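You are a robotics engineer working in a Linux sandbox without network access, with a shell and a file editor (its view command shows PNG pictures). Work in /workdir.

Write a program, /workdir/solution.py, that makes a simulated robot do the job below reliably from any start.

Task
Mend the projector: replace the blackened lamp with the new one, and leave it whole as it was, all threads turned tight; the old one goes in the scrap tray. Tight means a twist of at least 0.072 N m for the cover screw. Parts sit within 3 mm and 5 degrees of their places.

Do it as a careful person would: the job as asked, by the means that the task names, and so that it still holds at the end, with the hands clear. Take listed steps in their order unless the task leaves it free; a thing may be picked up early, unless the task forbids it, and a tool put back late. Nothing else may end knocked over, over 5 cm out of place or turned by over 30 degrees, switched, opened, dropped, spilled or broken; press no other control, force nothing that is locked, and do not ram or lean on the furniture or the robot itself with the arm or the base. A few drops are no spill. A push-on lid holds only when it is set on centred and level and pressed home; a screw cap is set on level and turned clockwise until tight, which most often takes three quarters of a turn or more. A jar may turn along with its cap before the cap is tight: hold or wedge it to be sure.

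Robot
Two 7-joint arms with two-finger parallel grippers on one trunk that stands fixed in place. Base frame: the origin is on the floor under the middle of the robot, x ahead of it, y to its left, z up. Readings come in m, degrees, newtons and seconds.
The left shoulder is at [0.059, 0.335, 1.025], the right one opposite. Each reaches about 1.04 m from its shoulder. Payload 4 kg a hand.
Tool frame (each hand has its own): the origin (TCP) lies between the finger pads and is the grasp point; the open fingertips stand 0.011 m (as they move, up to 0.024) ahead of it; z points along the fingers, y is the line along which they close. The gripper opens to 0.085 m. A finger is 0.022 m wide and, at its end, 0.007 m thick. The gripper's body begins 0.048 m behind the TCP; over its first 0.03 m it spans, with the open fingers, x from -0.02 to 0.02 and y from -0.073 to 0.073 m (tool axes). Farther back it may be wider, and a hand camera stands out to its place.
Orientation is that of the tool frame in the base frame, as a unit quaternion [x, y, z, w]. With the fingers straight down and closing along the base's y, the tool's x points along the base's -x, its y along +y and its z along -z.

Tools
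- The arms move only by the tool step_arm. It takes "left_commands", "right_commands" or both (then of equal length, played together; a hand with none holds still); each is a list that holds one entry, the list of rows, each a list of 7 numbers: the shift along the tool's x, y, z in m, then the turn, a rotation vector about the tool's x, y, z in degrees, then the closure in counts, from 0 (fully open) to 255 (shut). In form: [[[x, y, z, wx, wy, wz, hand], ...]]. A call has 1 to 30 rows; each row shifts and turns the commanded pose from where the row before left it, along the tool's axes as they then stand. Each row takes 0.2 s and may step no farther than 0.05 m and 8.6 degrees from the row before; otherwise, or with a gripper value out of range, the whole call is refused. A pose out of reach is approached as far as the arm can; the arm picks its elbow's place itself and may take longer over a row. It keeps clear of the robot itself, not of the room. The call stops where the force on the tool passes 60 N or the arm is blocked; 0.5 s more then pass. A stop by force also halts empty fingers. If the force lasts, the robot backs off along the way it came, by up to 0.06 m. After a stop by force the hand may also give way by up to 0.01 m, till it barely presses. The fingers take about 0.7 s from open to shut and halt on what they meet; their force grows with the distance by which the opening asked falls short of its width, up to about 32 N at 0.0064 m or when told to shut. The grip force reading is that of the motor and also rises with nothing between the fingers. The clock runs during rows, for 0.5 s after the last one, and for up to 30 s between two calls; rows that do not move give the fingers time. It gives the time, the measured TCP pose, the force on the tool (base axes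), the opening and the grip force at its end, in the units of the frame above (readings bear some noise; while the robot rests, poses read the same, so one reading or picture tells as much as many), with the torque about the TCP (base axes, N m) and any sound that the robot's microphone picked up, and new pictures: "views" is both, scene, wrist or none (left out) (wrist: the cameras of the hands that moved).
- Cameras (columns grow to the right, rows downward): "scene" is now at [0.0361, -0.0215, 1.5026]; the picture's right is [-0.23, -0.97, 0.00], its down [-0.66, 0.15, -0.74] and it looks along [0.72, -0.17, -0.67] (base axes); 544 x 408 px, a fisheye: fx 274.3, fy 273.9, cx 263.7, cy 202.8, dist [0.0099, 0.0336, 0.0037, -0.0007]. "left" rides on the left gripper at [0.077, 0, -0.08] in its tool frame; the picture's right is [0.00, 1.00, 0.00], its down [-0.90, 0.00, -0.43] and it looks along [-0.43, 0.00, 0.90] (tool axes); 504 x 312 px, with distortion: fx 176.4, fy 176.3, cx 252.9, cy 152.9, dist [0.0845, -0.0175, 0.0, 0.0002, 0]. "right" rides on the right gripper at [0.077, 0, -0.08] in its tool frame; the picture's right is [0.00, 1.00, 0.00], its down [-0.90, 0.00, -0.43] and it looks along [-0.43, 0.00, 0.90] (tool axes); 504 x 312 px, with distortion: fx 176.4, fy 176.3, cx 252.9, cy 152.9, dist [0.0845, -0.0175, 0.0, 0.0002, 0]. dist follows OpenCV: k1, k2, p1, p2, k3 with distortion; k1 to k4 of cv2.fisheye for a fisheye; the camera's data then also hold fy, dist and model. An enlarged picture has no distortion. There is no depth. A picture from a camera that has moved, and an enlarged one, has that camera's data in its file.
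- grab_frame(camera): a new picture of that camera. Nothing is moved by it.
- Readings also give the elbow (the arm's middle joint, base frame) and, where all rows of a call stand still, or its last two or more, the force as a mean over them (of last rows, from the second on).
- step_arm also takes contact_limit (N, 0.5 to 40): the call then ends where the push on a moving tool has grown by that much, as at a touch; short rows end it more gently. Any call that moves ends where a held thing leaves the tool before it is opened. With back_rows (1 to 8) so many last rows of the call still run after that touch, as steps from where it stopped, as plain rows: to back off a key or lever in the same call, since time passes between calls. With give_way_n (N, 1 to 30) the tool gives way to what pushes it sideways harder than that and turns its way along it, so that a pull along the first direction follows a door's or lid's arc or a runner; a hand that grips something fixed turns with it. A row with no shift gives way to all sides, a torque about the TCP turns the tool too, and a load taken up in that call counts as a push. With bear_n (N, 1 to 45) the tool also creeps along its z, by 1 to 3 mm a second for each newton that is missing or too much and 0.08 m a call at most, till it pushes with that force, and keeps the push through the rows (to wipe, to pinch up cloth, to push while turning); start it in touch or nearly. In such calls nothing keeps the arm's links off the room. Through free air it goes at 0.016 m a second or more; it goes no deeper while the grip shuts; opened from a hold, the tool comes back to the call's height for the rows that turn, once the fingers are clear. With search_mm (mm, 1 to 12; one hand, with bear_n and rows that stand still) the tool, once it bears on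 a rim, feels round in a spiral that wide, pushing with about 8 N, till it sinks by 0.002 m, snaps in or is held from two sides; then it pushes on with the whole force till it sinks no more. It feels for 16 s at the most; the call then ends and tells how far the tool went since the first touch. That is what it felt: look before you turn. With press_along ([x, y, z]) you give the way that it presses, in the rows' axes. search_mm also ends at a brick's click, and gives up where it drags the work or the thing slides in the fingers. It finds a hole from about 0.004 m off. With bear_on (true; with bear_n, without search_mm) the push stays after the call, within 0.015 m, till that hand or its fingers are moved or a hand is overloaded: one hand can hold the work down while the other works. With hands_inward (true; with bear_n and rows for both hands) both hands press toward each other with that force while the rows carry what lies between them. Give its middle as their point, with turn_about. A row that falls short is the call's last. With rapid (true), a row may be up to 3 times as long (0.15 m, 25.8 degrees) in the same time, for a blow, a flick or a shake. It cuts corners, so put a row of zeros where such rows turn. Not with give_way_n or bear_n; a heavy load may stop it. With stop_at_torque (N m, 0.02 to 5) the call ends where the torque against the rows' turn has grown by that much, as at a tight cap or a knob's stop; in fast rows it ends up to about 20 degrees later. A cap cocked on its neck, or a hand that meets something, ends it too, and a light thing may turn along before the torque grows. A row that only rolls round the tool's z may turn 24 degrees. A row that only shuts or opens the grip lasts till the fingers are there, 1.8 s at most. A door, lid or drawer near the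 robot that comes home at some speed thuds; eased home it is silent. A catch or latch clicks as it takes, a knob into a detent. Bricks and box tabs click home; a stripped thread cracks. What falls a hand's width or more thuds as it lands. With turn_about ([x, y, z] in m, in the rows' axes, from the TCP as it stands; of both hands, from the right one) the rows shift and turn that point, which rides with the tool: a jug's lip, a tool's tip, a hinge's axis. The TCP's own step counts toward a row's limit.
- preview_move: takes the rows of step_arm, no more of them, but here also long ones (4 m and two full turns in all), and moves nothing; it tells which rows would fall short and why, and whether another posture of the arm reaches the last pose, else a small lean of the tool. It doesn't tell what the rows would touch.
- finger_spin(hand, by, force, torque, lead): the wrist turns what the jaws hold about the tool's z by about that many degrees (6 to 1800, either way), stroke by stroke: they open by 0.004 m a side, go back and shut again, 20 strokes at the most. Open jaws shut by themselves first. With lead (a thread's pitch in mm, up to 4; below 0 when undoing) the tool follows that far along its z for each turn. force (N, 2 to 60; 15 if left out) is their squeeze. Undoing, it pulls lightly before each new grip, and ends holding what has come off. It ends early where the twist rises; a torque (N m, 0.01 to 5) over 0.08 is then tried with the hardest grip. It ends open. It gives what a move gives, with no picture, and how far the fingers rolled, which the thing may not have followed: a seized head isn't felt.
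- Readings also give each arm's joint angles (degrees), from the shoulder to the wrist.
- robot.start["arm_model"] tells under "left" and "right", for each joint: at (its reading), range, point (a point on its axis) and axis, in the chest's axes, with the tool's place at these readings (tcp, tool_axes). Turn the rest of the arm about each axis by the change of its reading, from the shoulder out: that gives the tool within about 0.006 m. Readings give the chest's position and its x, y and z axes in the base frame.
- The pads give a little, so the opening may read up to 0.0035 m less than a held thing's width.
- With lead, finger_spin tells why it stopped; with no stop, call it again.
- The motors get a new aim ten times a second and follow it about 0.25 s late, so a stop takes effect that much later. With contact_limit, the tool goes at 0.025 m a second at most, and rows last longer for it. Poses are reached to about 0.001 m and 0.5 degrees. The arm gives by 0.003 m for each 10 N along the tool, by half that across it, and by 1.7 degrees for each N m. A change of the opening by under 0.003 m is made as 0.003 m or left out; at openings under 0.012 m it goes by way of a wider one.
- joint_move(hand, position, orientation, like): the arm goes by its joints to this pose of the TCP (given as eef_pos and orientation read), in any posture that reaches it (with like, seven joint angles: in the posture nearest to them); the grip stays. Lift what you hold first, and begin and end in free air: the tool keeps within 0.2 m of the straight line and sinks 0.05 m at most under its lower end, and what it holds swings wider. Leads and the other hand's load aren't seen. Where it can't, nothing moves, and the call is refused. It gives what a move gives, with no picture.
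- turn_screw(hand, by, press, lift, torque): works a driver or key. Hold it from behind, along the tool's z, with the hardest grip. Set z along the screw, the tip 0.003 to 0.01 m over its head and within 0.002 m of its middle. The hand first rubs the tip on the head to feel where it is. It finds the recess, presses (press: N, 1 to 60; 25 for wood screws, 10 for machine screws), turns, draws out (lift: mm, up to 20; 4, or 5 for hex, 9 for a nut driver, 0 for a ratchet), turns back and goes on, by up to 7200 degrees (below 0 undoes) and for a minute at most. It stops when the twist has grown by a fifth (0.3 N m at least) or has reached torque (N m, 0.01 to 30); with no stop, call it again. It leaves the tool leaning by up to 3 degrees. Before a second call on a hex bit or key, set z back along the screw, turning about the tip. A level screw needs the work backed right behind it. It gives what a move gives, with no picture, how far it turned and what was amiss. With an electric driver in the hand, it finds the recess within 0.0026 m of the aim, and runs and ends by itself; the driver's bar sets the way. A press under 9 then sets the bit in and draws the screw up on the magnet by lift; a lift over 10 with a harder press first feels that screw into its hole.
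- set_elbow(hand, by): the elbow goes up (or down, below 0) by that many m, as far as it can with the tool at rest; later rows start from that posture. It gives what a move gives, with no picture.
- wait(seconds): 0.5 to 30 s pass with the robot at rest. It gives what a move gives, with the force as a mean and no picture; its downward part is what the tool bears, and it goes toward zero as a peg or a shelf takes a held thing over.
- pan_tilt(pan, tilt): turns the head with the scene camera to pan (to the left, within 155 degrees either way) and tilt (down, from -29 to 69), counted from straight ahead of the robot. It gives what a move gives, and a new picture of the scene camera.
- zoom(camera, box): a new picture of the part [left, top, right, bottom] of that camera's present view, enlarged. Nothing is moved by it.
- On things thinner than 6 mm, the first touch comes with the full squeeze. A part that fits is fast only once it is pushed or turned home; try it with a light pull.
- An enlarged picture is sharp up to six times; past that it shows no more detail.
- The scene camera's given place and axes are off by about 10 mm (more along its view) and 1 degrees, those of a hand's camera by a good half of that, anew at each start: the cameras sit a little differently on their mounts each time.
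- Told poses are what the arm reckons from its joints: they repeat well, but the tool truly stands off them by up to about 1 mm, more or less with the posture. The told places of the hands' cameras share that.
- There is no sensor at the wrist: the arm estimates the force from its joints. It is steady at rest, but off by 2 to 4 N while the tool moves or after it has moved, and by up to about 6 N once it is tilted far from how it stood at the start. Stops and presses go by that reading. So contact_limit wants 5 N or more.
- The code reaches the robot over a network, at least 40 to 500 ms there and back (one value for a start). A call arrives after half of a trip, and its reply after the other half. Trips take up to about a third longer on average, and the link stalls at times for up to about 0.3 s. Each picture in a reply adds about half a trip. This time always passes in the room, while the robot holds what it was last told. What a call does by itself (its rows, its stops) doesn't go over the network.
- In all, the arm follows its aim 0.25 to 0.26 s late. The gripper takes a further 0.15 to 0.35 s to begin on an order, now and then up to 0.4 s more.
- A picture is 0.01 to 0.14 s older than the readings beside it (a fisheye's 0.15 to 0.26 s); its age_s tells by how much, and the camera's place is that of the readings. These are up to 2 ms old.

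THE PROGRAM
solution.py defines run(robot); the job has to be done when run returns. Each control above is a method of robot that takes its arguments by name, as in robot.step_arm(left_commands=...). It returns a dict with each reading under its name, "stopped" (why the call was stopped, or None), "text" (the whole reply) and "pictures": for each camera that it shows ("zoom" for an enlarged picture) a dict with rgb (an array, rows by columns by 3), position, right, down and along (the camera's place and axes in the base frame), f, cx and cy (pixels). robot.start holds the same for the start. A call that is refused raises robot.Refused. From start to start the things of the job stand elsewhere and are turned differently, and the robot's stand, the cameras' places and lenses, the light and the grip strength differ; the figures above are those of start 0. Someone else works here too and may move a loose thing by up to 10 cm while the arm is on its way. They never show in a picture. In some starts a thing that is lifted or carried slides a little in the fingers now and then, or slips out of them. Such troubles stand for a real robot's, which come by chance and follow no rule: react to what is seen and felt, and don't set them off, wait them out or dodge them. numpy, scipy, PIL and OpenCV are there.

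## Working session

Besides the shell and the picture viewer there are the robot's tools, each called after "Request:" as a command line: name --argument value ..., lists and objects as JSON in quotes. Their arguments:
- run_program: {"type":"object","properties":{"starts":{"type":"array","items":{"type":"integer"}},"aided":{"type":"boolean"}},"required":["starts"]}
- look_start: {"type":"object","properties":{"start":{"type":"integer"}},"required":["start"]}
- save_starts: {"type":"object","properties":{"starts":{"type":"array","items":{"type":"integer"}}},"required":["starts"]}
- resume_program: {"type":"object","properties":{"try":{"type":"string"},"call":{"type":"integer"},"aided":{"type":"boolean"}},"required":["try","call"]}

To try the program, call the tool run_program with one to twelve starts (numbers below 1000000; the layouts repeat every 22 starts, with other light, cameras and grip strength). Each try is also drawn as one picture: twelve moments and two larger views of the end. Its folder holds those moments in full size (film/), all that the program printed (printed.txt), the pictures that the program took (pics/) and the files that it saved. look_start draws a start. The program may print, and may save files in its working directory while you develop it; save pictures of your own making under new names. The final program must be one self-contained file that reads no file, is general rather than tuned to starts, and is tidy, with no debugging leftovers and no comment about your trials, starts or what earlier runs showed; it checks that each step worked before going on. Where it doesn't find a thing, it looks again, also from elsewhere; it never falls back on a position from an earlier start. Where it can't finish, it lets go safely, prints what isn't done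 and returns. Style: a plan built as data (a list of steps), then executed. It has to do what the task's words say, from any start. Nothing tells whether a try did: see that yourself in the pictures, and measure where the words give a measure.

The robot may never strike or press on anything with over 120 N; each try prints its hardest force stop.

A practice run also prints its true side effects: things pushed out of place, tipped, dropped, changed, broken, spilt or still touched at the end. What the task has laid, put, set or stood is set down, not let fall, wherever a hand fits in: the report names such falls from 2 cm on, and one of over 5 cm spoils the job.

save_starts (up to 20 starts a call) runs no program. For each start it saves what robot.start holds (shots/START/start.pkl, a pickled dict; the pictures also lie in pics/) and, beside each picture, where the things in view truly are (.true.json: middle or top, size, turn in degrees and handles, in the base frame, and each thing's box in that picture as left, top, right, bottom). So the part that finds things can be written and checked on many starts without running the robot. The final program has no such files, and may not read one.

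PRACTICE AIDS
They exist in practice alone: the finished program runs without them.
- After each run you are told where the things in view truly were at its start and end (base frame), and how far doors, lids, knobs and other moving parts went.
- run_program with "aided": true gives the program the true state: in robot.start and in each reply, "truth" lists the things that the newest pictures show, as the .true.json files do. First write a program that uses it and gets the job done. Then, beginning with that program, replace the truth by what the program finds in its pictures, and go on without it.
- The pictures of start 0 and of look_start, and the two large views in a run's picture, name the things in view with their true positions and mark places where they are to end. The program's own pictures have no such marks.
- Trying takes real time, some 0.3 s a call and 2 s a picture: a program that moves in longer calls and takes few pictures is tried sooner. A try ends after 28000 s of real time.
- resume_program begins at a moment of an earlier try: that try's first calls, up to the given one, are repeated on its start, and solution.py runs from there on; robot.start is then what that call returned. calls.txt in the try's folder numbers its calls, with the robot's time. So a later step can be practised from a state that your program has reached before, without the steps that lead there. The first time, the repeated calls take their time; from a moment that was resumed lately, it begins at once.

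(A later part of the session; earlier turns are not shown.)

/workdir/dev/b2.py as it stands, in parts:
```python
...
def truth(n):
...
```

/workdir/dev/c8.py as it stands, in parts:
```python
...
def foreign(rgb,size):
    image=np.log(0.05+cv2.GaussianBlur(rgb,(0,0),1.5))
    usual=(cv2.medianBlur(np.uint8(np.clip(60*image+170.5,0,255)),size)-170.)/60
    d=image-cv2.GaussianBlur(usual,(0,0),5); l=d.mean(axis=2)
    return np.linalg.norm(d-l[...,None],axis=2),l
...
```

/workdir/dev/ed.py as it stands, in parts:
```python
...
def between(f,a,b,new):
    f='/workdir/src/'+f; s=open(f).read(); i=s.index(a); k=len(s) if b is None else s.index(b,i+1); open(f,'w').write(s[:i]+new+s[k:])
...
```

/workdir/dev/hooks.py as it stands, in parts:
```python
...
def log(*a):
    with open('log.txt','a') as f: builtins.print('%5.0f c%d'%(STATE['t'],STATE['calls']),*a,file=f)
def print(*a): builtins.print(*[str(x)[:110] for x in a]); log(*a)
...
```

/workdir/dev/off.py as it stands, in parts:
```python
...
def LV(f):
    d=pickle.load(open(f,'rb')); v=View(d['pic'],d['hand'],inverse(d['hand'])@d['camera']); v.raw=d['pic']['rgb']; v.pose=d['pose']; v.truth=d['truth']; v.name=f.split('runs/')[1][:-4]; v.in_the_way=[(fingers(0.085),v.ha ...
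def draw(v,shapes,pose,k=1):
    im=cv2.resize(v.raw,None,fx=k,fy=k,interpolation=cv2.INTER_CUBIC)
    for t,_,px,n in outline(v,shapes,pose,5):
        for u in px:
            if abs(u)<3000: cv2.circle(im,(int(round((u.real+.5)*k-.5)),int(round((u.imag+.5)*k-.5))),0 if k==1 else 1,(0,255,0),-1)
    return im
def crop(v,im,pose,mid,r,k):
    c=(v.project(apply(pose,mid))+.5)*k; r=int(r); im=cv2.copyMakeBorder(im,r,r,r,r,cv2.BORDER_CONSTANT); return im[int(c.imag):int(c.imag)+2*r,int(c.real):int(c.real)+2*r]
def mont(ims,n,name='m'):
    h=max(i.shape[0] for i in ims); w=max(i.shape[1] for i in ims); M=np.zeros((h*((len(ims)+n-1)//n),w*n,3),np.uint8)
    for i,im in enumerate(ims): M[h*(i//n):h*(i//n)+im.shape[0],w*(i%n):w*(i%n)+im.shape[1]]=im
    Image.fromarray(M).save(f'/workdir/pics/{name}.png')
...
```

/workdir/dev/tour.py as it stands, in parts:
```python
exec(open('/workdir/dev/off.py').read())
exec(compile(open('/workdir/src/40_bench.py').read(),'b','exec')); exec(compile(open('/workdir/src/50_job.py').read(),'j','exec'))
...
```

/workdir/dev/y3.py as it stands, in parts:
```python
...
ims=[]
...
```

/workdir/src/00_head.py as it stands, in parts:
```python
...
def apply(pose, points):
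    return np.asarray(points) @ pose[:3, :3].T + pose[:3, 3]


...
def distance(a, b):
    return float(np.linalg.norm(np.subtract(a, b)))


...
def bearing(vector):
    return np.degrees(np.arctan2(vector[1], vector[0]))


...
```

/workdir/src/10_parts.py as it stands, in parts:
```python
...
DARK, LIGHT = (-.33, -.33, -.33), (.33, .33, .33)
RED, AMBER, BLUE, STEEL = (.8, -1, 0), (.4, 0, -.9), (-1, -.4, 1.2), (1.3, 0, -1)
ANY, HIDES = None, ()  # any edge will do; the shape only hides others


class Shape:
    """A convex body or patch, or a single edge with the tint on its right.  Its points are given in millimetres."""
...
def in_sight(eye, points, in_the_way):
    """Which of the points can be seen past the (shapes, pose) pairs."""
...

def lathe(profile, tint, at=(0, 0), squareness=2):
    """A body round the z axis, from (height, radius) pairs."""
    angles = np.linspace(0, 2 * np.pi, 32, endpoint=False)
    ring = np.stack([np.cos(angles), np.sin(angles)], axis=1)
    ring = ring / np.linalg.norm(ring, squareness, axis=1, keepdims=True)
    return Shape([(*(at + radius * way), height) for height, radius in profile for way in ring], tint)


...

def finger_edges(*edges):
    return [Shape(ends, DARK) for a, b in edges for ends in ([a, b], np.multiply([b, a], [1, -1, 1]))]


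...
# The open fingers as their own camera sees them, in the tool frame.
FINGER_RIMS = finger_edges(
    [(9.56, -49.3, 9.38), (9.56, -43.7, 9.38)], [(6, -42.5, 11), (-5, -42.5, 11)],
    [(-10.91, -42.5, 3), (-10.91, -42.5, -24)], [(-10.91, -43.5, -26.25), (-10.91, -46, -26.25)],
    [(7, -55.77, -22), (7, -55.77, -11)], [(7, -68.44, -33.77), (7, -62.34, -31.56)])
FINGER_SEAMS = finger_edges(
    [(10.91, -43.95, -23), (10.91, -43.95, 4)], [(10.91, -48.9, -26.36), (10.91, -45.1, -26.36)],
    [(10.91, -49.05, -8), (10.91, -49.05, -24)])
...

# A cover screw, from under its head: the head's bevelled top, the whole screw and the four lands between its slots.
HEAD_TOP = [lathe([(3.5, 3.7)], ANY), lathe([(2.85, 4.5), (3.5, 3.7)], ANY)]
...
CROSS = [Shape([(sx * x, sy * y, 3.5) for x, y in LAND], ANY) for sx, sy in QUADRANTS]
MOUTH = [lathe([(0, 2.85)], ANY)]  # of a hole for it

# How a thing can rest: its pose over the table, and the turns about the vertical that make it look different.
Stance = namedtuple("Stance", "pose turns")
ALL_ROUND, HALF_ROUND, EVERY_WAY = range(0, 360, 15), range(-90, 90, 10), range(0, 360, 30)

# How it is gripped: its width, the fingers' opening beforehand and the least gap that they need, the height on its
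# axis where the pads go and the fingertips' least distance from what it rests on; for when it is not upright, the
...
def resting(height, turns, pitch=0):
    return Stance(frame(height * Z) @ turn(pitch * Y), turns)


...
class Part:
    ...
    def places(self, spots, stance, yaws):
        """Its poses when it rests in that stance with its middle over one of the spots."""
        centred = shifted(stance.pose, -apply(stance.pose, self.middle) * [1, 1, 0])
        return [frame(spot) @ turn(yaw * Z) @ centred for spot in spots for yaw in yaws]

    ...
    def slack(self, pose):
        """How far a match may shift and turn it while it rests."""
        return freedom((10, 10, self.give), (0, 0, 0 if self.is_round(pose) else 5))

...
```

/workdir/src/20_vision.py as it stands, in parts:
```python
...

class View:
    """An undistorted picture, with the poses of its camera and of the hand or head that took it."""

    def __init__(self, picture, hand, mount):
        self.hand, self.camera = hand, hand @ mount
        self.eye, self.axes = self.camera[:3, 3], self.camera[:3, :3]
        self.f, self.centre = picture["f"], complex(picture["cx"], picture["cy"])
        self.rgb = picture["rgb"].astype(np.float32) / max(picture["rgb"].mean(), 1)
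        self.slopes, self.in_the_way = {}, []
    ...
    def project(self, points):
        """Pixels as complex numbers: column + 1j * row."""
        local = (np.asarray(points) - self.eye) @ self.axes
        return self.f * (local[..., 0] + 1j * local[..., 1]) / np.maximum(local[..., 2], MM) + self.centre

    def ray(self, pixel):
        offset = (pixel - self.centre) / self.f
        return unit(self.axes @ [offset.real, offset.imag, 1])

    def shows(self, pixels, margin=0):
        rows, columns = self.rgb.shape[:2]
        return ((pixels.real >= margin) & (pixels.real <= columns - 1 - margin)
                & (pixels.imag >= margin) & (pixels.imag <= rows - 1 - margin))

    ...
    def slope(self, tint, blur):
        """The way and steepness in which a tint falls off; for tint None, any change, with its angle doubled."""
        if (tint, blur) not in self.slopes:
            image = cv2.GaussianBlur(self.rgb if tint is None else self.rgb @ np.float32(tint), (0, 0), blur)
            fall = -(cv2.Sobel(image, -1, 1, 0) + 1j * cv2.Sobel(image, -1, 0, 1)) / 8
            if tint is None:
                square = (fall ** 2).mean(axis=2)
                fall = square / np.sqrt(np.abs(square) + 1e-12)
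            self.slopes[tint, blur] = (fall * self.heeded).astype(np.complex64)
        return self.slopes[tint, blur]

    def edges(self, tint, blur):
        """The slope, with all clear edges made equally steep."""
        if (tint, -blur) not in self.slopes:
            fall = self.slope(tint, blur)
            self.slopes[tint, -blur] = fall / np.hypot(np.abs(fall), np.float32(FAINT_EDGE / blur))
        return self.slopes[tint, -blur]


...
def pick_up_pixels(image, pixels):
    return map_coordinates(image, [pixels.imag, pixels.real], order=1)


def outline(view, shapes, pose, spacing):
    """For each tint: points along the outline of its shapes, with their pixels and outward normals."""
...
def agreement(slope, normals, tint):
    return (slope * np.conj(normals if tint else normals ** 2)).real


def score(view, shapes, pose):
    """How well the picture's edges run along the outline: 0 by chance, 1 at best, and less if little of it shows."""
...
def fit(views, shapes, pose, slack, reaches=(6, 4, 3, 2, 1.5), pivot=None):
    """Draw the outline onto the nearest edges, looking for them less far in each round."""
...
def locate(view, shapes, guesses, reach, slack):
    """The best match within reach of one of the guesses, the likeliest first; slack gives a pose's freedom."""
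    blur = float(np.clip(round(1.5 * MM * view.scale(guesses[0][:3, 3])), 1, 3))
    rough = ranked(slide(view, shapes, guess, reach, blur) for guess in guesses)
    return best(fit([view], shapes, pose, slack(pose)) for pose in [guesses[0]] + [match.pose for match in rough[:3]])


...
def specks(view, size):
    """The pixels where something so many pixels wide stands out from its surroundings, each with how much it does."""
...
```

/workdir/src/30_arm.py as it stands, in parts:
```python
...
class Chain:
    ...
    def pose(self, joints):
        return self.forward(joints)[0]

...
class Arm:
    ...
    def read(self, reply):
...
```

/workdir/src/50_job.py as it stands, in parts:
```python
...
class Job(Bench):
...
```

View /workdir/pics/m.png

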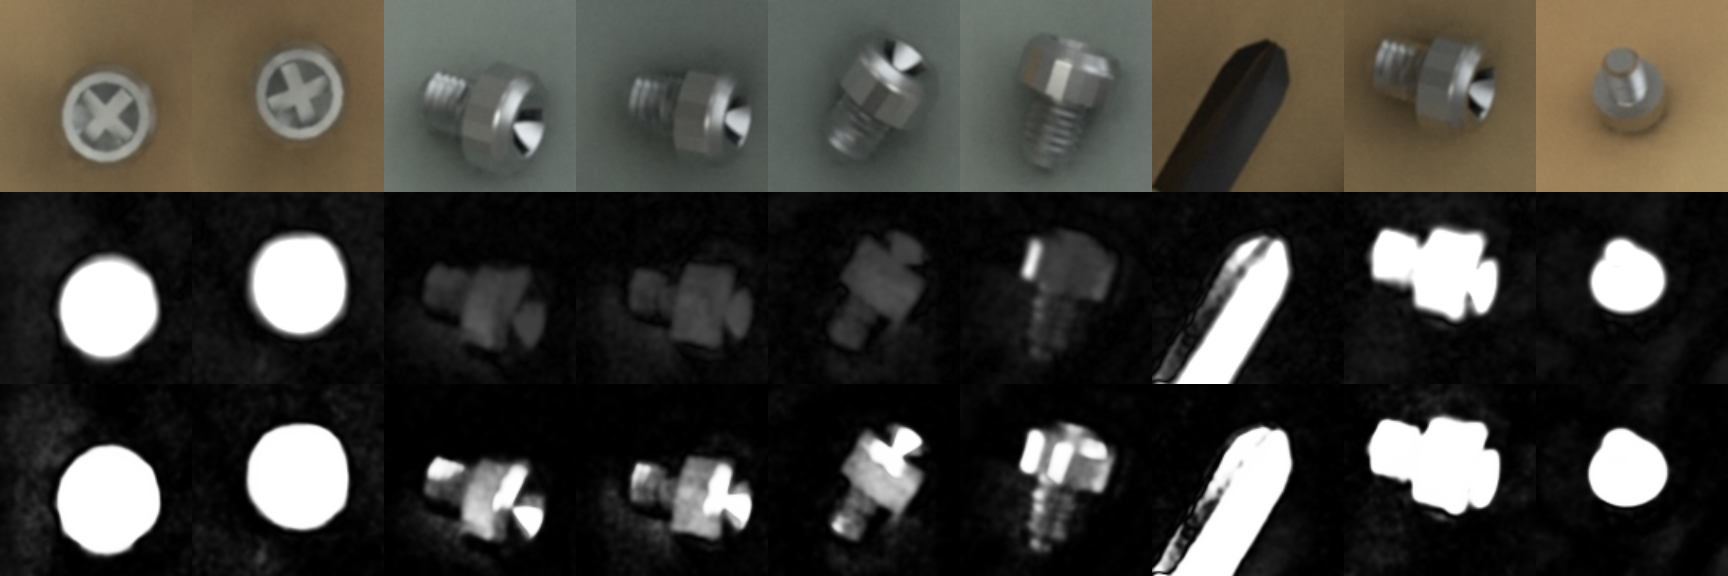

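```bash
cd /workdir; cat > /tmp/e7.py <<'EOF'
import sys; sys.path.insert(0,'/workdir/dev'); from ed import *
sub(P,'''ANY, HIDES = None, ()  # any edge will do; the shape only hides others
''','''ANY, HIDES = None, ()  # any edge will do; the shape only hides others
FOREIGN = "foreign"  # any hue that differs from the surface round about
''')
sub(P,'''def lathe(profile, tint, at=(0, 0), squareness=2):
    """A body round the z axis, from (height, radius) pairs."""
    angles = np.linspace(0, 2 * np.pi, 32, endpoint=False)
''','''def lathe(profile, tint, at=(0, 0), squareness=2, span=360):
    """A body round the z axis, from (height, radius) pairs; or so many degrees of it, on its -x side."""
    angles = np.radians(180 + span * np.linspace(-0.5, 0.5, 33))
''')
between(P,'# A cover screw, from under its head','LAND = ','''# A cover screw, from under its head: the whole of it, the head's bevelled top and the four lands between its slots.
SCREW = [lathe([(0, 4.5), (2.85, 4.5), (3.5, 3.7)], ANY), lathe([(-7, 1.5), (-6.5, 2), (0, 2)], ANY)]
HEAD_TOP = [lathe([(3.5, 3.7)], ANY), lathe([(2.85, 4.5), (3.5, 3.7)], ANY)]
''')
sub(P,'''MOUTH = [lathe([(0, 2.85)], ANY)]  # of a hole for it
''','''MOUTH = [lathe([(0, 2.85)], ANY)]  # of a hole for it
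# Its flanks mirror what it rests on: all that shows of a fallen one is what faces up.
SCREW_TOP = [lathe([(3.2, 4.2)], FOREIGN), lathe([(3.5, 3.7)], ANY), lathe([(3.5, 2.75)], ANY)]
SCREW_UNDERSIDE = [lathe([(0, 4.5)], FOREIGN), lathe([(-7, 1.5), (-6.5, 2), (0, 2)], ANY)]
SCREW_SIDE = [lathe([(0, 4.5), (2.85, 4.5), (3.5, 3.7)], FOREIGN, span=105),
              lathe([(-6.5, 2), (0, 2)], FOREIGN, span=130), lathe([(3.5, 2.6)], FOREIGN)]
''')
sub(V,'''            image = cv2.GaussianBlur(self.rgb if tint is None else self.rgb @ np.float32(tint), (0, 0), blur)
''','''            image = foreign(self.rgb, 75) if tint is FOREIGN else self.rgb @ np.float32(tint) if tint else self.rgb
            image = cv2.GaussianBlur(image, (0, 0), blur)
''')
sub(V,'''class View:''','''def foreign(rgb, reach):
    """For each pixel, from 0 to 1: how much its hue differs from the usual one within so many pixels."""
    hue = np.log(0.05 + cv2.GaussianBlur(rgb, (0, 0), 1))
    hue -= hue.mean(axis=2, keepdims=True)
    usual = cv2.medianBlur(np.uint8(np.clip(128.5 + 200 * hue, 0, 255)), 2 * reach + 1)
    return np.tanh(np.linalg.norm(hue - (np.float32(usual) - 128) / 200, axis=2) / 0.1)


class View:''')
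EOF
python3 /tmp/e7.py; cat > dev/c9.py <<'EOF'
exec(open('/workdir/dev/tour.py').read())
s=Job(Fake).screws[0]; ims=[]
UP=resting(.007,[0])
def match(v,spot,reach=.012):
    out=[]
    for st,sh in ((UP,SCREW_TOP),(s.ON_ITS_HEAD,SCREW_UNDERSIDE),(s.ON_ITS_SIDE,SCREW_SIDE),(s.LEANING_IN_A_HOLE,SCREW_TOP)):
        out.append((locate(v,sh,s.places([spot],st,st.turns),reach,s.slack),sh))
    return out
if __name__=='__main__':
  fs=sorted(glob.glob('/workdir/runs/059_start19/v*close.pkl'))+glob.glob('/workdir/runs/056_start19/v00[56]*.pkl')+glob.glob('/workdir/runs/055_start19/v03[56]*.pkl')
  for f in fs:
    v=LV(f); t=[t for t in v.truth['cover screw'] if distance(t['centre'],(.751,-.306,.759))>.01][0]
    fl=.748 if t['centre'][2]>.749 else .74; t0=time.time()
    R=match(v,[*t['centre'][:2],fl]); m,sh=max(R,key=lambda r:r[0].score)
    print(v.name,t['tilt'],t['yaw'],[round(r[0].score,2) for r in R],'axis %.0f'%bearing(m.pose[:3,2]),((apply(m.pose,s.middle)-t['centre'])*1000).round(1),'%.1fs'%(time.time()-t0))
    k=2; ims.append(crop(v,draw(v,sh,m.pose,k),m.pose,s.middle,120,k))
  mont(ims,6)
  neg=[]
  for f in sorted(glob.glob('/workdir/runs/056_start19/v*coverscrew.pkl'))[2:140:2]:
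    v=LV(f); c=apply(v.pose,s.middle)
    if any(v.shows(v.project(t['centre'])) for t in v.truth.get('cover screw',[])): continue
    R=match(v,[*c[:2],c[2]-.004]); neg.append((round(max(r[0].score for r in R),2),int(np.argmax([r[0].score for r in R])),v.name[12:16]))
  print(sorted(neg)[::-1][:14])
EOF
python3 dev/c9.py
```

```text
059_start19/v005_close 0 -29.0 [0.91, 0.61, 0.35, 0.61] axis 0 [-0.9  1.5  0.2] 0.3s
059_start19/v006_close 0 -29.0 [0.76, 0.67, 0.32, 0.61] axis 0 [-1.3  1.4  0.2] 0.2s
059_start19/v007_close 0 -29.0 [0.93, 0.59, 0.32, 0.61] axis 0 [-0.4  1.1  0.2] 0.2s
059_start19/v012_close 68 62.0 [0.3, 0.37, 0.46, 0.33] axis 177 [-0.6  1.3 -0.5] 0.2s
059_start19/v013_close 68 62.0 [0.32, 0.4, 0.59, 0.39] axis 165 [-0.4  1.6 -0.5] 0.2s
059_start19/v014_close 68 62.0 [0.42, 0.36, 0.45, 0.36] axis 174 [-0.6  1.1 -0.5] 0.2s
059_start19/v019_close 68 115.0 [0.33, 0.4, 0.48, 0.34] axis -180 [-1.   1.1 -0.5] 0.2s
059_start19/v020_close 68 115.0 [0.33, 0.41, 0.61, 0.35] axis 177 [-0.7  1.1 -0.5] 0.2s
059_start19/v021_close 68 115.0 [0.34, 0.4, 0.52, 0.3] axis -179 [-0.3  1.  -0.5] 0.2s
059_start19/v026_close 68 170.0 [0.41, 0.35, 0.51, 0.38] axis -95 [-0.7  0.5 -0.5] 0.2s
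059_start19/v027_close 68 170.0 [0.22, 0.4, 0.71, 0.41] axis -92 [-0.6  1.8 -0.5] 0.2s
059_start19/v028_close 68 170.0 [0.37, 0.34, 0.46, 0.38] axis -91 [-0.3  0.7 -0.5] 0.2s
056_start19/v006_coverscrew 68 69.0 [0.38, 0.42, 0.59, 0.3] axis 176 [-1.   0.6 -0.5] 0.2s
056_start19/v005_coverscrew 68 69.0 [0.4, 0.44, 0.59, 0.33] axis 176 [-0.9  0.6 -0.5] 0.2s
055_start19/v035_coverscrew 180 -104.0 [0.51, 0.77, 0.48, 0.56] axis 0 [-1.8  1.   0.2] 0.2s
055_start19/v036_coverscrew 180 -104.0 [0.47, 0.8, 0.47, 0.55] axis 0 [-2.   0.9  0.2] 0.2s
[(0.65, 3, 'v115'), (0.58, 3, 'v153'), (0.58, 0, 'v029'), (0.57, 3, 'v101'), (0.52, 2, 'v179'), (0.52, 2, 'v173'), (0.5, 2, 'v089'), (0.47, 3, 'v105'), (0.45, 2, 'v135'), (0.45, 2, 'v057'), (0.45, 2, 'v025'), (0.44, 3, 'v077'), (0.44, 3, 'v033'), (0.44, 2, 'v073')]
```

View /workdir/pics/m.png

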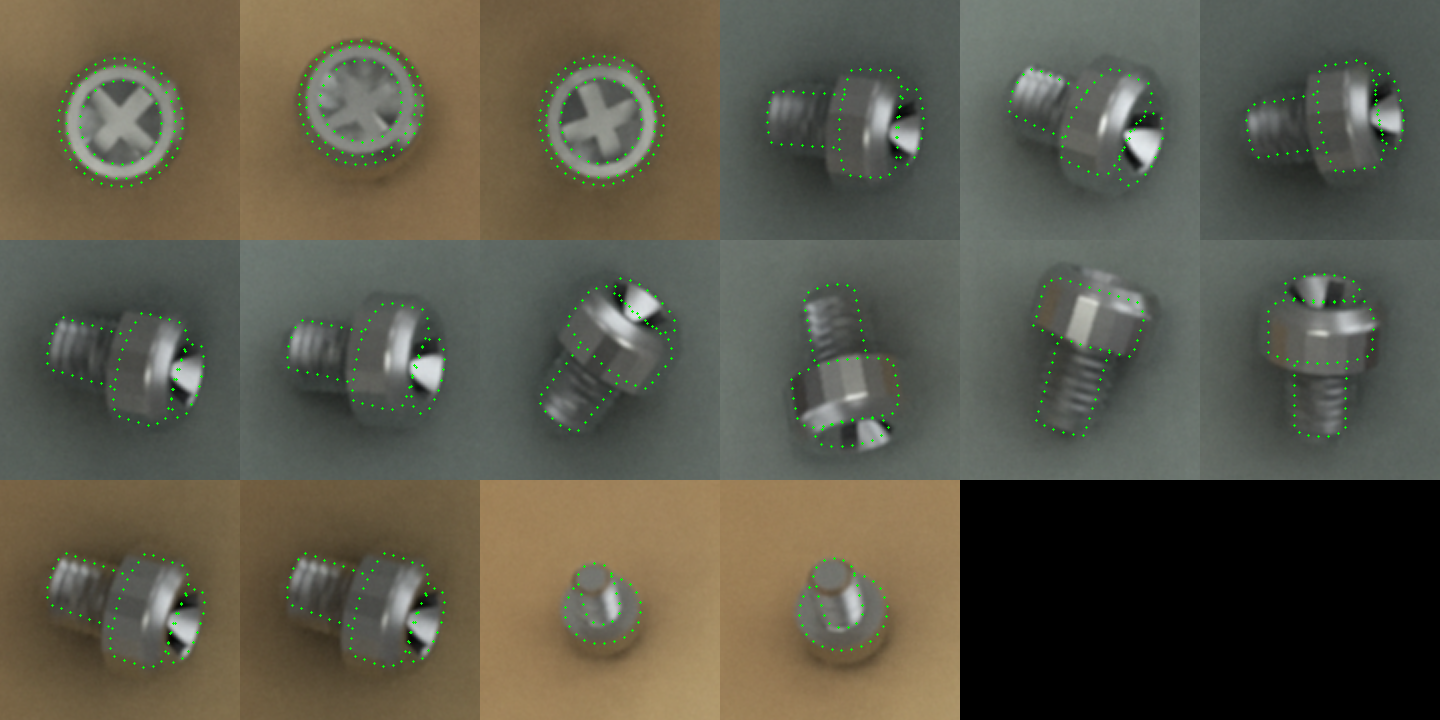

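```bash
cd /workdir; cat > dev/ca.py <<'EOF'
__name__='x'
exec(open('/workdir/dev/c9.py').read())
def mirrored(tint,*edges): return [Shape(ends,tint) for a,b in edges for ends in ([a,b],np.multiply([b,a],[1,-1,1]))]
fs=sorted(glob.glob('/workdir/runs/059_start19/v*close.pkl'))[3:]+glob.glob('/workdir/runs/056_start19/v00[56]*.pkl')
VS=[LV(f) for f in fs]; PS=[]
for v in VS:
    t=[t for t in v.truth['cover screw'] if distance(t['centre'],(.751,-.306,.759))>.01][0]
    PS.append(match(v,[*t['centre'][:2],.748 if t['centre'][2]>.749 else .74])[2][0].pose)
def make(g,sgn=1):
    E=[[(-2,0,g[0]),(-1.4,g[1],g[2])],[(-.7,g[3],g[4]),(-.7,g[5],-2.6)],[(-3.9,2.4,g[6]),(-3,g[7],g[8])],[(-2.6,g[9],.4),(-2.6,g[10],2.9)],[(g[11],2,3.5),(g[12],0,3.5)]]
    return mirrored(FOREIGN,*[e[::sgn] for e in E])
g=np.array([-6.4,1.4,-6.4,1.85,-6,1.85,0,3.4,0,3.7,3.7,1.8,2.7])
for sgn in(1,-1): print(sgn,np.round([score(v,make(g,sgn),P) for v,P in zip(VS,PS)],2))
sgn=max((1,-1),key=lambda k:sum(score(v,make(g,k),P) for v,P in zip(VS,PS)))
for step in(.4,.2,.1):
    PS=[fit([v],make(g,sgn),P,s.slack(P),(3,2,1.5)).pose for v,P in zip(VS,PS)]
    sc=lambda g:np.mean([score(v,make(g,sgn),P) for v,P in zip(VS,PS)]); cur=sc(g)
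    for i in range(len(g)):
        for d in(step,-step):
            h=g.copy(); h[i]+=d; c=sc(h)
            if c>cur+.001: g,cur=h,c
    print(step,cur,g.round(2))
print(np.round([score(v,make(g,sgn),P) for v,P in zip(VS,PS)],2),np.round([bearing(P[:3,2]) for P in PS]))
mont([crop(v,draw(v,make(g,sgn),P,2),P,s.middle,120,2) for v,P in zip(VS,PS)],6)
EOF
python3 dev/ca.py
```

```text
1 [0.68 0.87 0.7  0.69 0.81 0.7  0.72 0.76 0.75 0.84 0.83]
-1 [-0.68 -0.87 -0.7  -0.69 -0.81 -0.7  -0.72 -0.76 -0.75 -0.84 -0.83]
0.4 0.7952006064558813 [-6.4   1.   -6.4   1.85 -6.    1.85 -0.4   3.4  -0.4   3.7   3.7   2.2   3.1 ]
0.2 0.8226198461388587 [-6.4   1.   -6.6   1.85 -6.    1.85 -0.6   3.4  -0.4   3.9   3.9   2.2   3.3 ]
0.1 0.8363175645226828 [-6.5   1.   -6.6   1.85 -6.    1.75 -0.7   3.4  -0.5   3.8   3.9   2.2   3.3 ]
[0.79 0.91 0.77 0.81 0.86 0.75 0.82 0.75 0.92 0.92 0.9 ] [ 178.  168.  177.  177. -180.  179.  -91.  -95.  -96.  179.  178.]
```

View /workdir/pics/m.png

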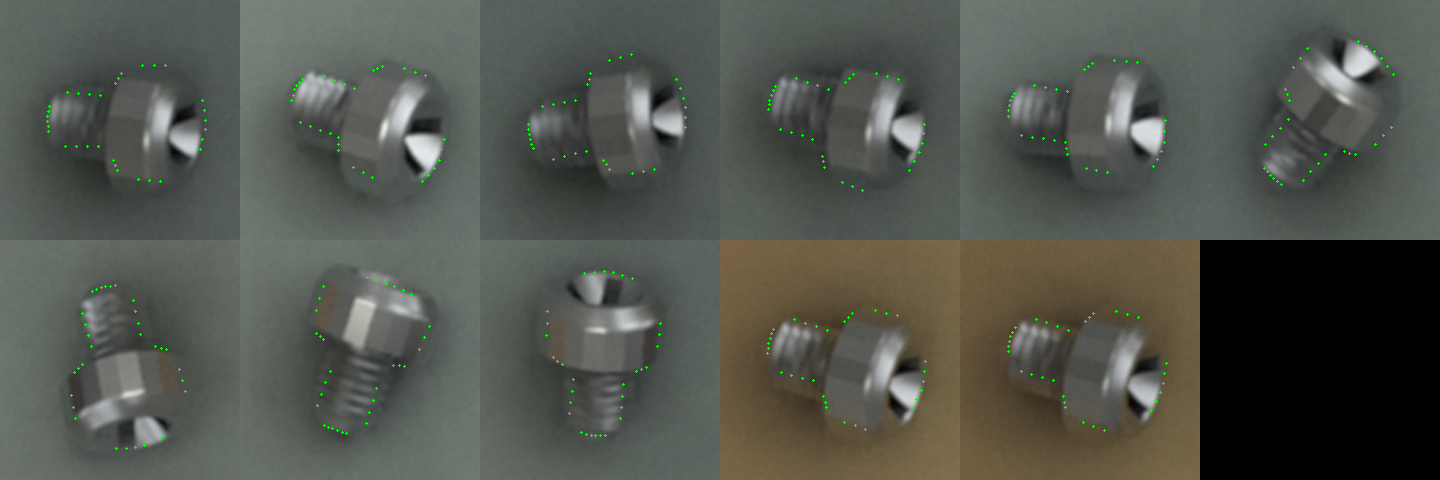

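```bash
cd /workdir; cat > /tmp/e8.py <<'EOF'
import sys; sys.path.insert(0,'/workdir/dev'); from ed import *
sub(P,'''def finger_edges(*edges):
    return [Shape(ends, DARK) for a, b''','''def mirrored(tint, *edges):
    """The edges, and their images on the other side of y = 0."""
    return [Shape(ends, tint) for a, b''')
sub(P,'''FINGER_RIMS = finger_edges(
    [(9.56''','''FINGER_RIMS = mirrored(
    DARK, [(9.56''')
sub(P,'''FINGER_SEAMS = finger_edges(
    [(10.91''','''FINGER_SEAMS = mirrored(
    DARK, [(10.91''')
between(P,'SCREW_SIDE = [lathe','\n# How a thing can rest','''SCREW_SIDE = mirrored(
    FOREIGN, [(-2, 0, -6.5), (-1.4, 1, -6.6)], [(-0.7, 1.85, -6), (-0.7, 1.75, -2.6)], [(2.2, 2, 3.5), (3.3, 0, 3.5)],
    [(-3.9, 2.4, -0.7), (-3, 3.4, -0.5)], [(-2.6, 3.8, 0.4), (-2.6, 3.9, 2.9)])
''')
EOF
python3 /tmp/e8.py; cat > dev/cb.py <<'EOF'
exec(open('/workdir/dev/off.py').read())
def sp2(view,size,k=1):
    odd=foreign(view.rgb,2*size)**k
    merit = cv2.GaussianBlur(odd, (0, 0), size / 4) - 1.5 * cv2.GaussianBlur(odd, (0, 0), size)
    peaks = (merit == cv2.dilate(merit, np.ones((2 * size, 2 * size)))) & (merit > 0.03)
    pixels = np.argwhere(peaks) @ [1j, 1]
    return list(zip(merit[peaks] * view.shows(pixels, size), pixels))
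for f in sorted(glob.glob('/workdir/runs/05[69]_start19/v*specks.pkl')):
    v=LV(f); tr=[v.project(t['centre']) for t in v.truth.get('cover screw',[]) if distance(t['centre'],(.751,-.306,.759))>.01 and t['centre'][2]>.7]
    if not tr or not v.shows(tr[0],12): continue
    out=[]
    for fn in(specks,sp2,lambda v,s:sp2(v,s,.5)):
        r=sorted(fn(v,12),key=lambda x:-x[0]); r=[(m,p) for m,p in r if in_sight(v.eye,(v.eye+.25*v.ray(p))[None],v.in_the_way)[0]]
        k=[(i,round(float(m),2)) for i,(m,p) in enumerate(r) if abs(p-tr[0])<12]; out.append((k[:1],round(float(r[0][0]),2)))
    print(v.name,out)
EOF
python3 dev/cb.py; python3 dev/c9.py
```

```text
056_start19/v001_specks [([(0, 0.37)], 0.37), ([(1, 0.52)], 0.53), ([(1, 0.28)], 0.29)]
056_start19/v002_specks [([(0, 0.36)], 0.36), ([(1, 0.52)], 0.53), ([(1, 0.28)], 0.3)]
056_start19/v022_specks [([(0, 0.32)], 0.32), ([(0, 0.51)], 0.51), ([(0, 0.26)], 0.26)]
056_start19/v043_specks [([(4, 0.2)], 0.25), ([(0, 0.46)], 0.46), ([(1, 0.22)], 0.26)]
056_start19/v061_specks [([(0, 0.33)], 0.33), ([(0, 0.51)], 0.51), ([(0, 0.26)], 0.26)]
056_start19/v084_specks [([], 0.26), ([], 0.5), ([], 0.26)]
056_start19/v129_specks [([(0, 0.37)], 0.37), ([(1, 0.52)], 0.53), ([(1, 0.28)], 0.29)]
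056_start19/v130_specks [([(0, 0.36)], 0.36), ([(1, 0.53)], 0.53), ([(1, 0.29)], 0.3)]
056_start19/v152_specks [([], 0.31), ([], 0.52), ([], 0.29)]
056_start19/v171_specks [([(4, 0.2)], 0.26), ([(0, 0.46)], 0.46), ([(1, 0.22)], 0.25)]
056_start19/v189_specks [([(0, 0.34)], 0.34), ([(0, 0.5)], 0.5), ([(0, 0.25)], 0.25)]
056_start19/v212_specks [([], 0.23), ([], 0.5), ([], 0.25)]
059_start19/v001_specks [([(2, 0.25)], 0.28), ([(0, 0.56)], 0.56), ([(0, 0.32)], 0.32)]
059_start19/v002_specks [([(0, 0.25)], 0.25), ([(0, 0.54)], 0.54), ([(0, 0.3)], 0.3)]
059_start19/v008_specks [([(0, 0.34)], 0.34), ([(4, 0.22)], 0.46), ([(3, 0.17)], 0.25)]
059_start19/v009_specks [([(0, 0.34)], 0.34), ([(1, 0.26)], 0.46), ([(1, 0.21)], 0.26)]
059_start19/v015_specks [([(0, 0.31)], 0.31), ([(3, 0.22)], 0.45), ([(1, 0.18)], 0.26)]
059_start19/v016_specks [([(0, 0.31)], 0.31), ([(2, 0.22)], 0.32), ([(0, 0.19)], 0.19)]
059_start19/v022_specks [([(0, 0.3)], 0.3), ([(15, 0.15)], 0.43), ([(5, 0.11)], 0.23)]
059_start19/v023_specks [([(1, 0.27)], 0.28), ([(6, 0.17)], 0.45), ([(5, 0.12)], 0.23)]
059_start19/v024_specks [([(0, 0.28)], 0.28), ([(7, 0.18)], 0.45), ([(1, 0.14)], 0.25)]
059_start19/v025_specks [([(1, 0.29)], 0.32), ([(8, 0.14)], 0.45), ([(2, 0.1)], 0.25)]
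059_start19/v005_close 0 -29.0 [0.91, 0.61, 0.59, 0.61] axis 0 [-0.9  1.5  0.2] 0.3s
059_start19/v006_close 0 -29.0 [0.76, 0.67, 0.63, 0.61] axis 0 [-1.3  1.4  0.2] 0.2s
059_start19/v007_close 0 -29.0 [0.93, 0.59, 0.61, 0.61] axis 0 [-0.4  1.1  0.2] 0.2s
059_start19/v012_close 68 62.0 [0.3, 0.37, 0.79, 0.33] axis 169 [-0.4  1.7 -0.5] 0.2s
059_start19/v013_close 68 62.0 [0.32, 0.4, 0.91, 0.39] axis 169 [-0.3  1.4 -0.5] 0.2s
059_start19/v014_close 68 62.0 [0.42, 0.36, 0.78, 0.36] axis 166 [-0.4  1.6 -0.5] 0.3s
059_start19/v019_close 68 115.0 [0.33, 0.4, 0.83, 0.34] axis 178 [-1.   1.2 -0.5] 0.2s
059_start19/v020_close 68 115.0 [0.33, 0.41, 0.86, 0.35] axis -177 [-0.6  0.9 -0.5] 0.2s
059_start19/v021_close 68 115.0 [0.34, 0.4, 0.77, 0.3] axis -171 [-0.2  0.4 -0.5] 0.2s
059_start19/v026_close 68 170.0 [0.41, 0.35, 0.8, 0.38] axis -92 [-0.6  0.1 -0.5] 0.3s
059_start19/v027_close 68 170.0 [0.22, 0.4, 0.71, 0.41] axis -94 [-0.8  1.  -0.5] 0.3s
059_start19/v028_close 68 170.0 [0.37, 0.34, 0.92, 0.38] axis -94 [-0.5  0.9 -0.5] 0.2s
056_start19/v006_coverscrew 68 69.0 [0.38, 0.42, 0.93, 0.3] axis 178 [-0.8  0.4 -0.5] 0.3s
056_start19/v005_coverscrew 68 69.0 [0.4, 0.44, 0.86, 0.33] axis -176 [-0.6  0.9 -0.5] 0.3s
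055_start19/v035_coverscrew 180 -104.0 [0.51, 0.77, 0.88, 0.56] axis 137 [-0.4 -0.  -1.5] 0.2s
055_start19/v036_coverscrew 180 -104.0 [0.47, 0.8, 0.85, 0.55] axis 137 [-0.6  0.  -1.5] 0.2s
[(0.74, 2, 'v153'), (0.73, 2, 'v101'), (0.71, 2, 'v115'), (0.69, 2, 'v045'), (0.68, 2, 'v173'), (0.68, 2, 'v029'), (0.66, 2, 'v019'), (0.64, 2, 'v155'), (0.64, 2, 'v125'), (0.62, 2, 'v161'), (0.62, 2, 'v135'), (0.61, 2, 'v073'), (0.61, 2, 'v025'), (0.6, 2, 'v141')]
```

```bash
cd /workdir; cat > dev/cc.py <<'EOF'
__name__='x'
exec(open('/workdir/dev/c9.py').read())
POS=[];NEG=[]
for f in sorted(glob.glob('/workdir/runs/059_start19/v*close.pkl'))+glob.glob('/workdir/runs/056_start19/v00[56]*.pkl')+glob.glob('/workdir/runs/055_start19/v03[56]*.pkl'):
    v=LV(f); t=[t for t in v.truth['cover screw'] if distance(t['centre'],(.751,-.306,.759))>.01][0]
    (POS if t['tilt']==68 else NEG).append((v,[*t['centre'][:2],.748 if t['centre'][2]>.749 else .74]))
for f in sorted(glob.glob('/workdir/runs/056_start19/v*coverscrew.pkl'))[2:140:2]:
    v=LV(f); c=apply(v.pose,s.middle)
    if not any(v.shows(v.project(t['centre'])) for t in v.truth.get('cover screw',[])): NEG.append((v,[*c[:2],c[2]-.004]))
def ev(sh,tag):
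    R=lambda L:[locate(v,sh,s.places([spot],s.ON_ITS_SIDE,ALL_ROUND),.012,s.slack) for v,spot in L]
    p,n=R(POS),R(NEG); print(tag,'pos',np.round([m.score for m in p],2),np.round([bearing(m.pose[:3,2]) for m in p]),'\n   other stance',np.round([m.score for m in n[:5]],2),'neg',np.round(sorted([m.score for m in n[5:]])[::-1][:8],2)); return p,n
under=mirrored(ANY,[(-4.5,0,0),(-3.9,2.3,0)]); bev=mirrored(LIGHT,[(-4.5,0,2.8),(-3.9,2.2,2.8)]); top=mirrored(LIGHT,[(-3.1,2,3.5),(-3.7,0,3.5)])
p,n=ev(SCREW_SIDE,'base')
o=np.argsort([-m.score for m in n])[:12]
mont([crop(NEG[i][0],draw(NEG[i][0],SCREW_SIDE,n[i].pose,2),n[i].pose,s.middle,120,2) for i in o],6)
for nm,x in(('under',under),('bev',bev),('top',top)): print(nm,np.round([np.mean([agreement(pick_up_pixels(v.edges(t,1.2),px),nn,t).mean() for t,_,px,nn in outline(v,x,m.pose,3)]) for (v,_),m in zip(POS,p)],2))
ev(SCREW_SIDE+bev+top,'bev+top'); ev(SCREW_SIDE+bev+top+under,'all')
EOF
python3 dev/cc.py
```

```text
base pos [0.79 0.91 0.78 0.83 0.86 0.77 0.8  0.71 0.92 0.93 0.86] [ 169.  169.  166.  178. -177. -171.  -92.  -94.  -94.  178. -176.] 
   other stance [0.59 0.63 0.61 0.88 0.85] neg [0.74 0.73 0.71 0.69 0.68 0.68 0.66 0.64]
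under [-0.23 -0.35 -0.2  -0.21 -0.29 -0.47 -0.44 -0.3  -0.36 -0.36 -0.25]
bev [-0.05  0.19 -0.09  0.09  0.61  0.35 -0.66 -0.52 -0.34  0.42  0.43]
top [ 0.64  0.81  0.4   0.42  0.61  0.41  0.24 -0.03  0.73  0.84  0.85]
bev+top pos [0.72 0.79 0.73 0.66 0.79 0.67 0.5  0.58 0.69 0.84 0.79] [ 171.  169.  171. -171. -178. -171.  104.  -95.  -94.  178. -176.] 
   other stance [0.41 0.58 0.61 0.52 0.6 ] neg [0.52 0.51 0.51 0.51 0.5  0.5  0.5  0.49]
all pos [0.61 0.63 0.62 0.6  0.64 0.54 0.67 0.6  0.67 0.66 0.64] [ 171.  167.  178. -179. -178. -170.  -91.  -94.  -97.  175.  175.] 
   other stance [0.54 0.6  0.55 0.58 0.48] neg [0.54 0.51 0.51 0.49 0.49 0.47 0.47 0.46]
```

View /workdir/pics/m.png

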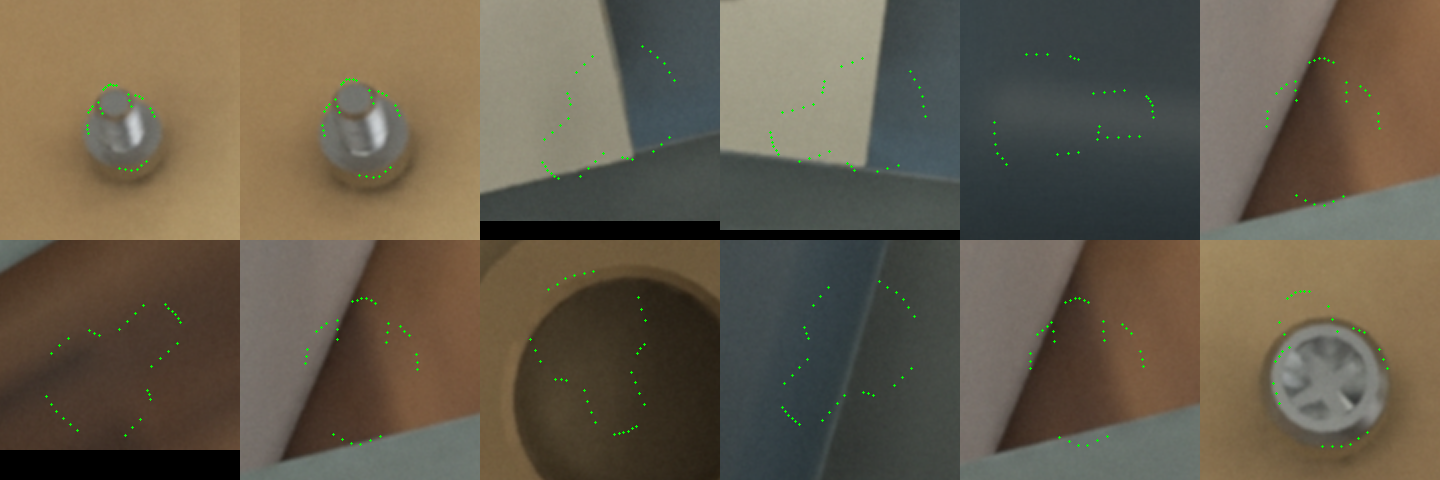

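```bash
cd /workdir; python3 - <<'EOF'
s=open('/workdir/dev/cc.py').read(); s=s[:s.index('under=mirrored')]
s+='''
p,n=ev(SCREW_SIDE,'base')
def ag(x): return np.array([np.mean([agreement(pick_up_pixels(v.edges(t,1.2),px),nn,t).mean() for t,_,px,nn in outline(v,x,m.pose,3)]) for (v,_),m in zip(POS,p)])
for tint in (ANY,LIGHT):
  for r,zs in((4.5,np.arange(-1.4,3.6,.2)),(2,np.arange(-6.5,-2.5,.2))):
    print(tint,r,' '.join('%.1f:%.2f'%(z,ag(mirrored(tint,[(-r,0,z),(-r*.87,r*.5,z)])).mean()) for z in zs))
'''
open('/workdir/dev/cd.py','w').write(s)
EOF
python3 dev/cd.py
```

```text
base pos [0.79 0.91 0.78 0.83 0.86 0.77 0.8  0.71 0.92 0.93 0.86] [ 169.  169.  166.  178. -177. -171.  -92.  -94.  -94.  178. -176.] 
   other stance [0.59 0.63 0.61 0.88 0.85] neg [0.74 0.73 0.71 0.69 0.68 0.68 0.66 0.64]
None 4.5 -1.4:0.10 -1.2:0.05 -1.0:0.44 -0.8:0.75 -0.6:0.71 -0.4:0.46 -0.2:0.01 -0.0:-0.32 0.2:-0.35 0.4:-0.36 0.6:-0.37 0.8:-0.33 1.0:-0.32 1.2:-0.30 1.4:-0.15 1.6:0.16 1.8:0.53 2.0:0.61 2.2:0.52 2.4:0.25 2.6:0.22 2.8:0.05 3.0:-0.13 3.2:-0.15 3.4:0.12
None 2 -6.5:0.55 -6.3:0.69 -6.1:0.43 -5.9:-0.11 -5.7:-0.10 -5.5:-0.21 -5.3:-0.41 -5.1:-0.27 -4.9:-0.09 -4.7:0.01 -4.5:-0.16 -4.3:-0.06 -4.1:0.11 -3.9:0.26 -3.7:0.22 -3.5:0.17 -3.3:0.13 -3.1:0.18 -2.9:0.21 -2.7:0.30
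(0.33, 0.33, 0.33) 4.5 -1.4:-0.27 -1.2:0.10 -1.0:0.58 -0.8:0.89 -0.6:0.86 -0.4:0.70 -0.2:0.40 -0.0:0.13 0.2:0.05 0.4:0.04 0.6:0.07 0.8:0.10 1.0:0.08 1.2:0.09 1.4:0.23 1.6:0.52 1.8:0.77 2.0:0.84 2.2:0.74 2.4:0.46 2.6:0.15 2.8:0.04 3.0:-0.06 3.2:-0.26 3.4:-0.56
(0.33, 0.33, 0.33) 2 -6.5:0.61 -6.3:0.70 -6.1:0.72 -5.9:0.32 -5.7:-0.25 -5.5:-0.37 -5.3:-0.19 -5.1:-0.29 -4.9:-0.45 -4.7:-0.45 -4.5:-0.39 -4.3:-0.46 -4.1:-0.53 -3.9:-0.54 -3.7:-0.50 -3.5:-0.25 -3.3:-0.18 -3.1:-0.26 -2.9:-0.42 -2.7:-0.35
```

```bash
cd /workdir; cat > /tmp/e9.py <<'EOF'
import sys; sys.path.insert(0,'/workdir/dev'); from ed import *
between(P,'SCREW_SIDE = mirrored','\n# How a thing can rest','''SCREW_SIDE = mirrored(
    FOREIGN, [(-2, 0, -5.8), (-1.4, 1, -5.9)], [(-0.7, 1.85, -5.3), (-0.7, 1.75, -1.9)], [(2.2, 2, 4.2), (3.3, 0, 4.2)],
    [(-3.9, 2.4, 0), (-3, 3.4, 0.2)], [(-2.6, 3.8, 1.1), (-2.6, 3.9, 3.6)]) + mirrored(
    LIGHT, [(-4.5, 0, 0), (-3.9, 2.25, 0)], [(-4.5, 0, 2.7), (-3.9, 2.25, 2.7)], [(-3.1, 2, 4.1), (-3.7, 0, 4.1)])
''')
EOF
python3 /tmp/e9.py; python3 dev/c9.py
```

```text
059_start19/v005_close 0 -29.0 [0.91, 0.61, 0.56, 0.61] axis 0 [-0.9  1.5  0.2] 0.3s
059_start19/v006_close 0 -29.0 [0.76, 0.67, 0.55, 0.61] axis 0 [-1.3  1.4  0.2] 0.3s
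059_start19/v007_close 0 -29.0 [0.93, 0.59, 0.56, 0.61] axis 0 [-0.4  1.1  0.2] 0.3s
059_start19/v012_close 68 62.0 [0.3, 0.37, 0.88, 0.33] axis 174 [ 0.3  1.5 -0.5] 0.3s
059_start19/v013_close 68 62.0 [0.32, 0.4, 0.9, 0.39] axis 170 [ 0.3  1.2 -0.5] 0.3s
059_start19/v014_close 68 62.0 [0.42, 0.36, 0.85, 0.36] axis 171 [ 0.3  1.2 -0.5] 0.4s
059_start19/v019_close 68 115.0 [0.33, 0.4, 0.8, 0.34] axis -178 [-0.2  1.  -0.5] 0.4s
059_start19/v020_close 68 115.0 [0.33, 0.41, 0.87, 0.35] axis -178 [ 0.1  1.  -0.5] 0.3s
059_start19/v021_close 68 115.0 [0.34, 0.4, 0.76, 0.3] axis 177 [ 0.6 -0.1 -0.5] 0.3s
059_start19/v026_close 68 170.0 [0.41, 0.35, 0.76, 0.38] axis -92 [-0.6  0.7 -0.5] 0.3s
059_start19/v027_close 68 170.0 [0.22, 0.4, 0.64, 0.41] axis -93 [-0.7  1.7 -0.5] 0.3s
059_start19/v028_close 68 170.0 [0.37, 0.34, 0.9, 0.38] axis -94 [-0.4  1.5 -0.5] 0.4s
056_start19/v006_coverscrew 68 69.0 [0.38, 0.42, 0.92, 0.3] axis 178 [-0.2  0.4 -0.5] 0.3s
056_start19/v005_coverscrew 68 69.0 [0.4, 0.44, 0.91, 0.33] axis 177 [-0.1  0.4 -0.5] 0.3s
055_start19/v035_coverscrew 180 -104.0 [0.51, 0.77, 0.51, 0.56] axis 0 [-1.8  1.   0.2] 0.3s
055_start19/v036_coverscrew 180 -104.0 [0.47, 0.8, 0.49, 0.55] axis 0 [-2.   0.9  0.2] 0.3s
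[(0.65, 3, 'v115'), (0.58, 3, 'v153'), (0.58, 0, 'v029'), (0.57, 3, 'v101'), (0.55, 2, 'v057'), (0.52, 2, 'v089'), (0.49, 2, 'v179'), (0.49, 2, 'v173'), (0.49, 2, 'v141'), (0.49, 2, 'v051'), (0.48, 2, 'v125'), (0.48, 2, 'v007'), (0.47, 3, 'v105'), (0.47, 2, 'v045')]
```

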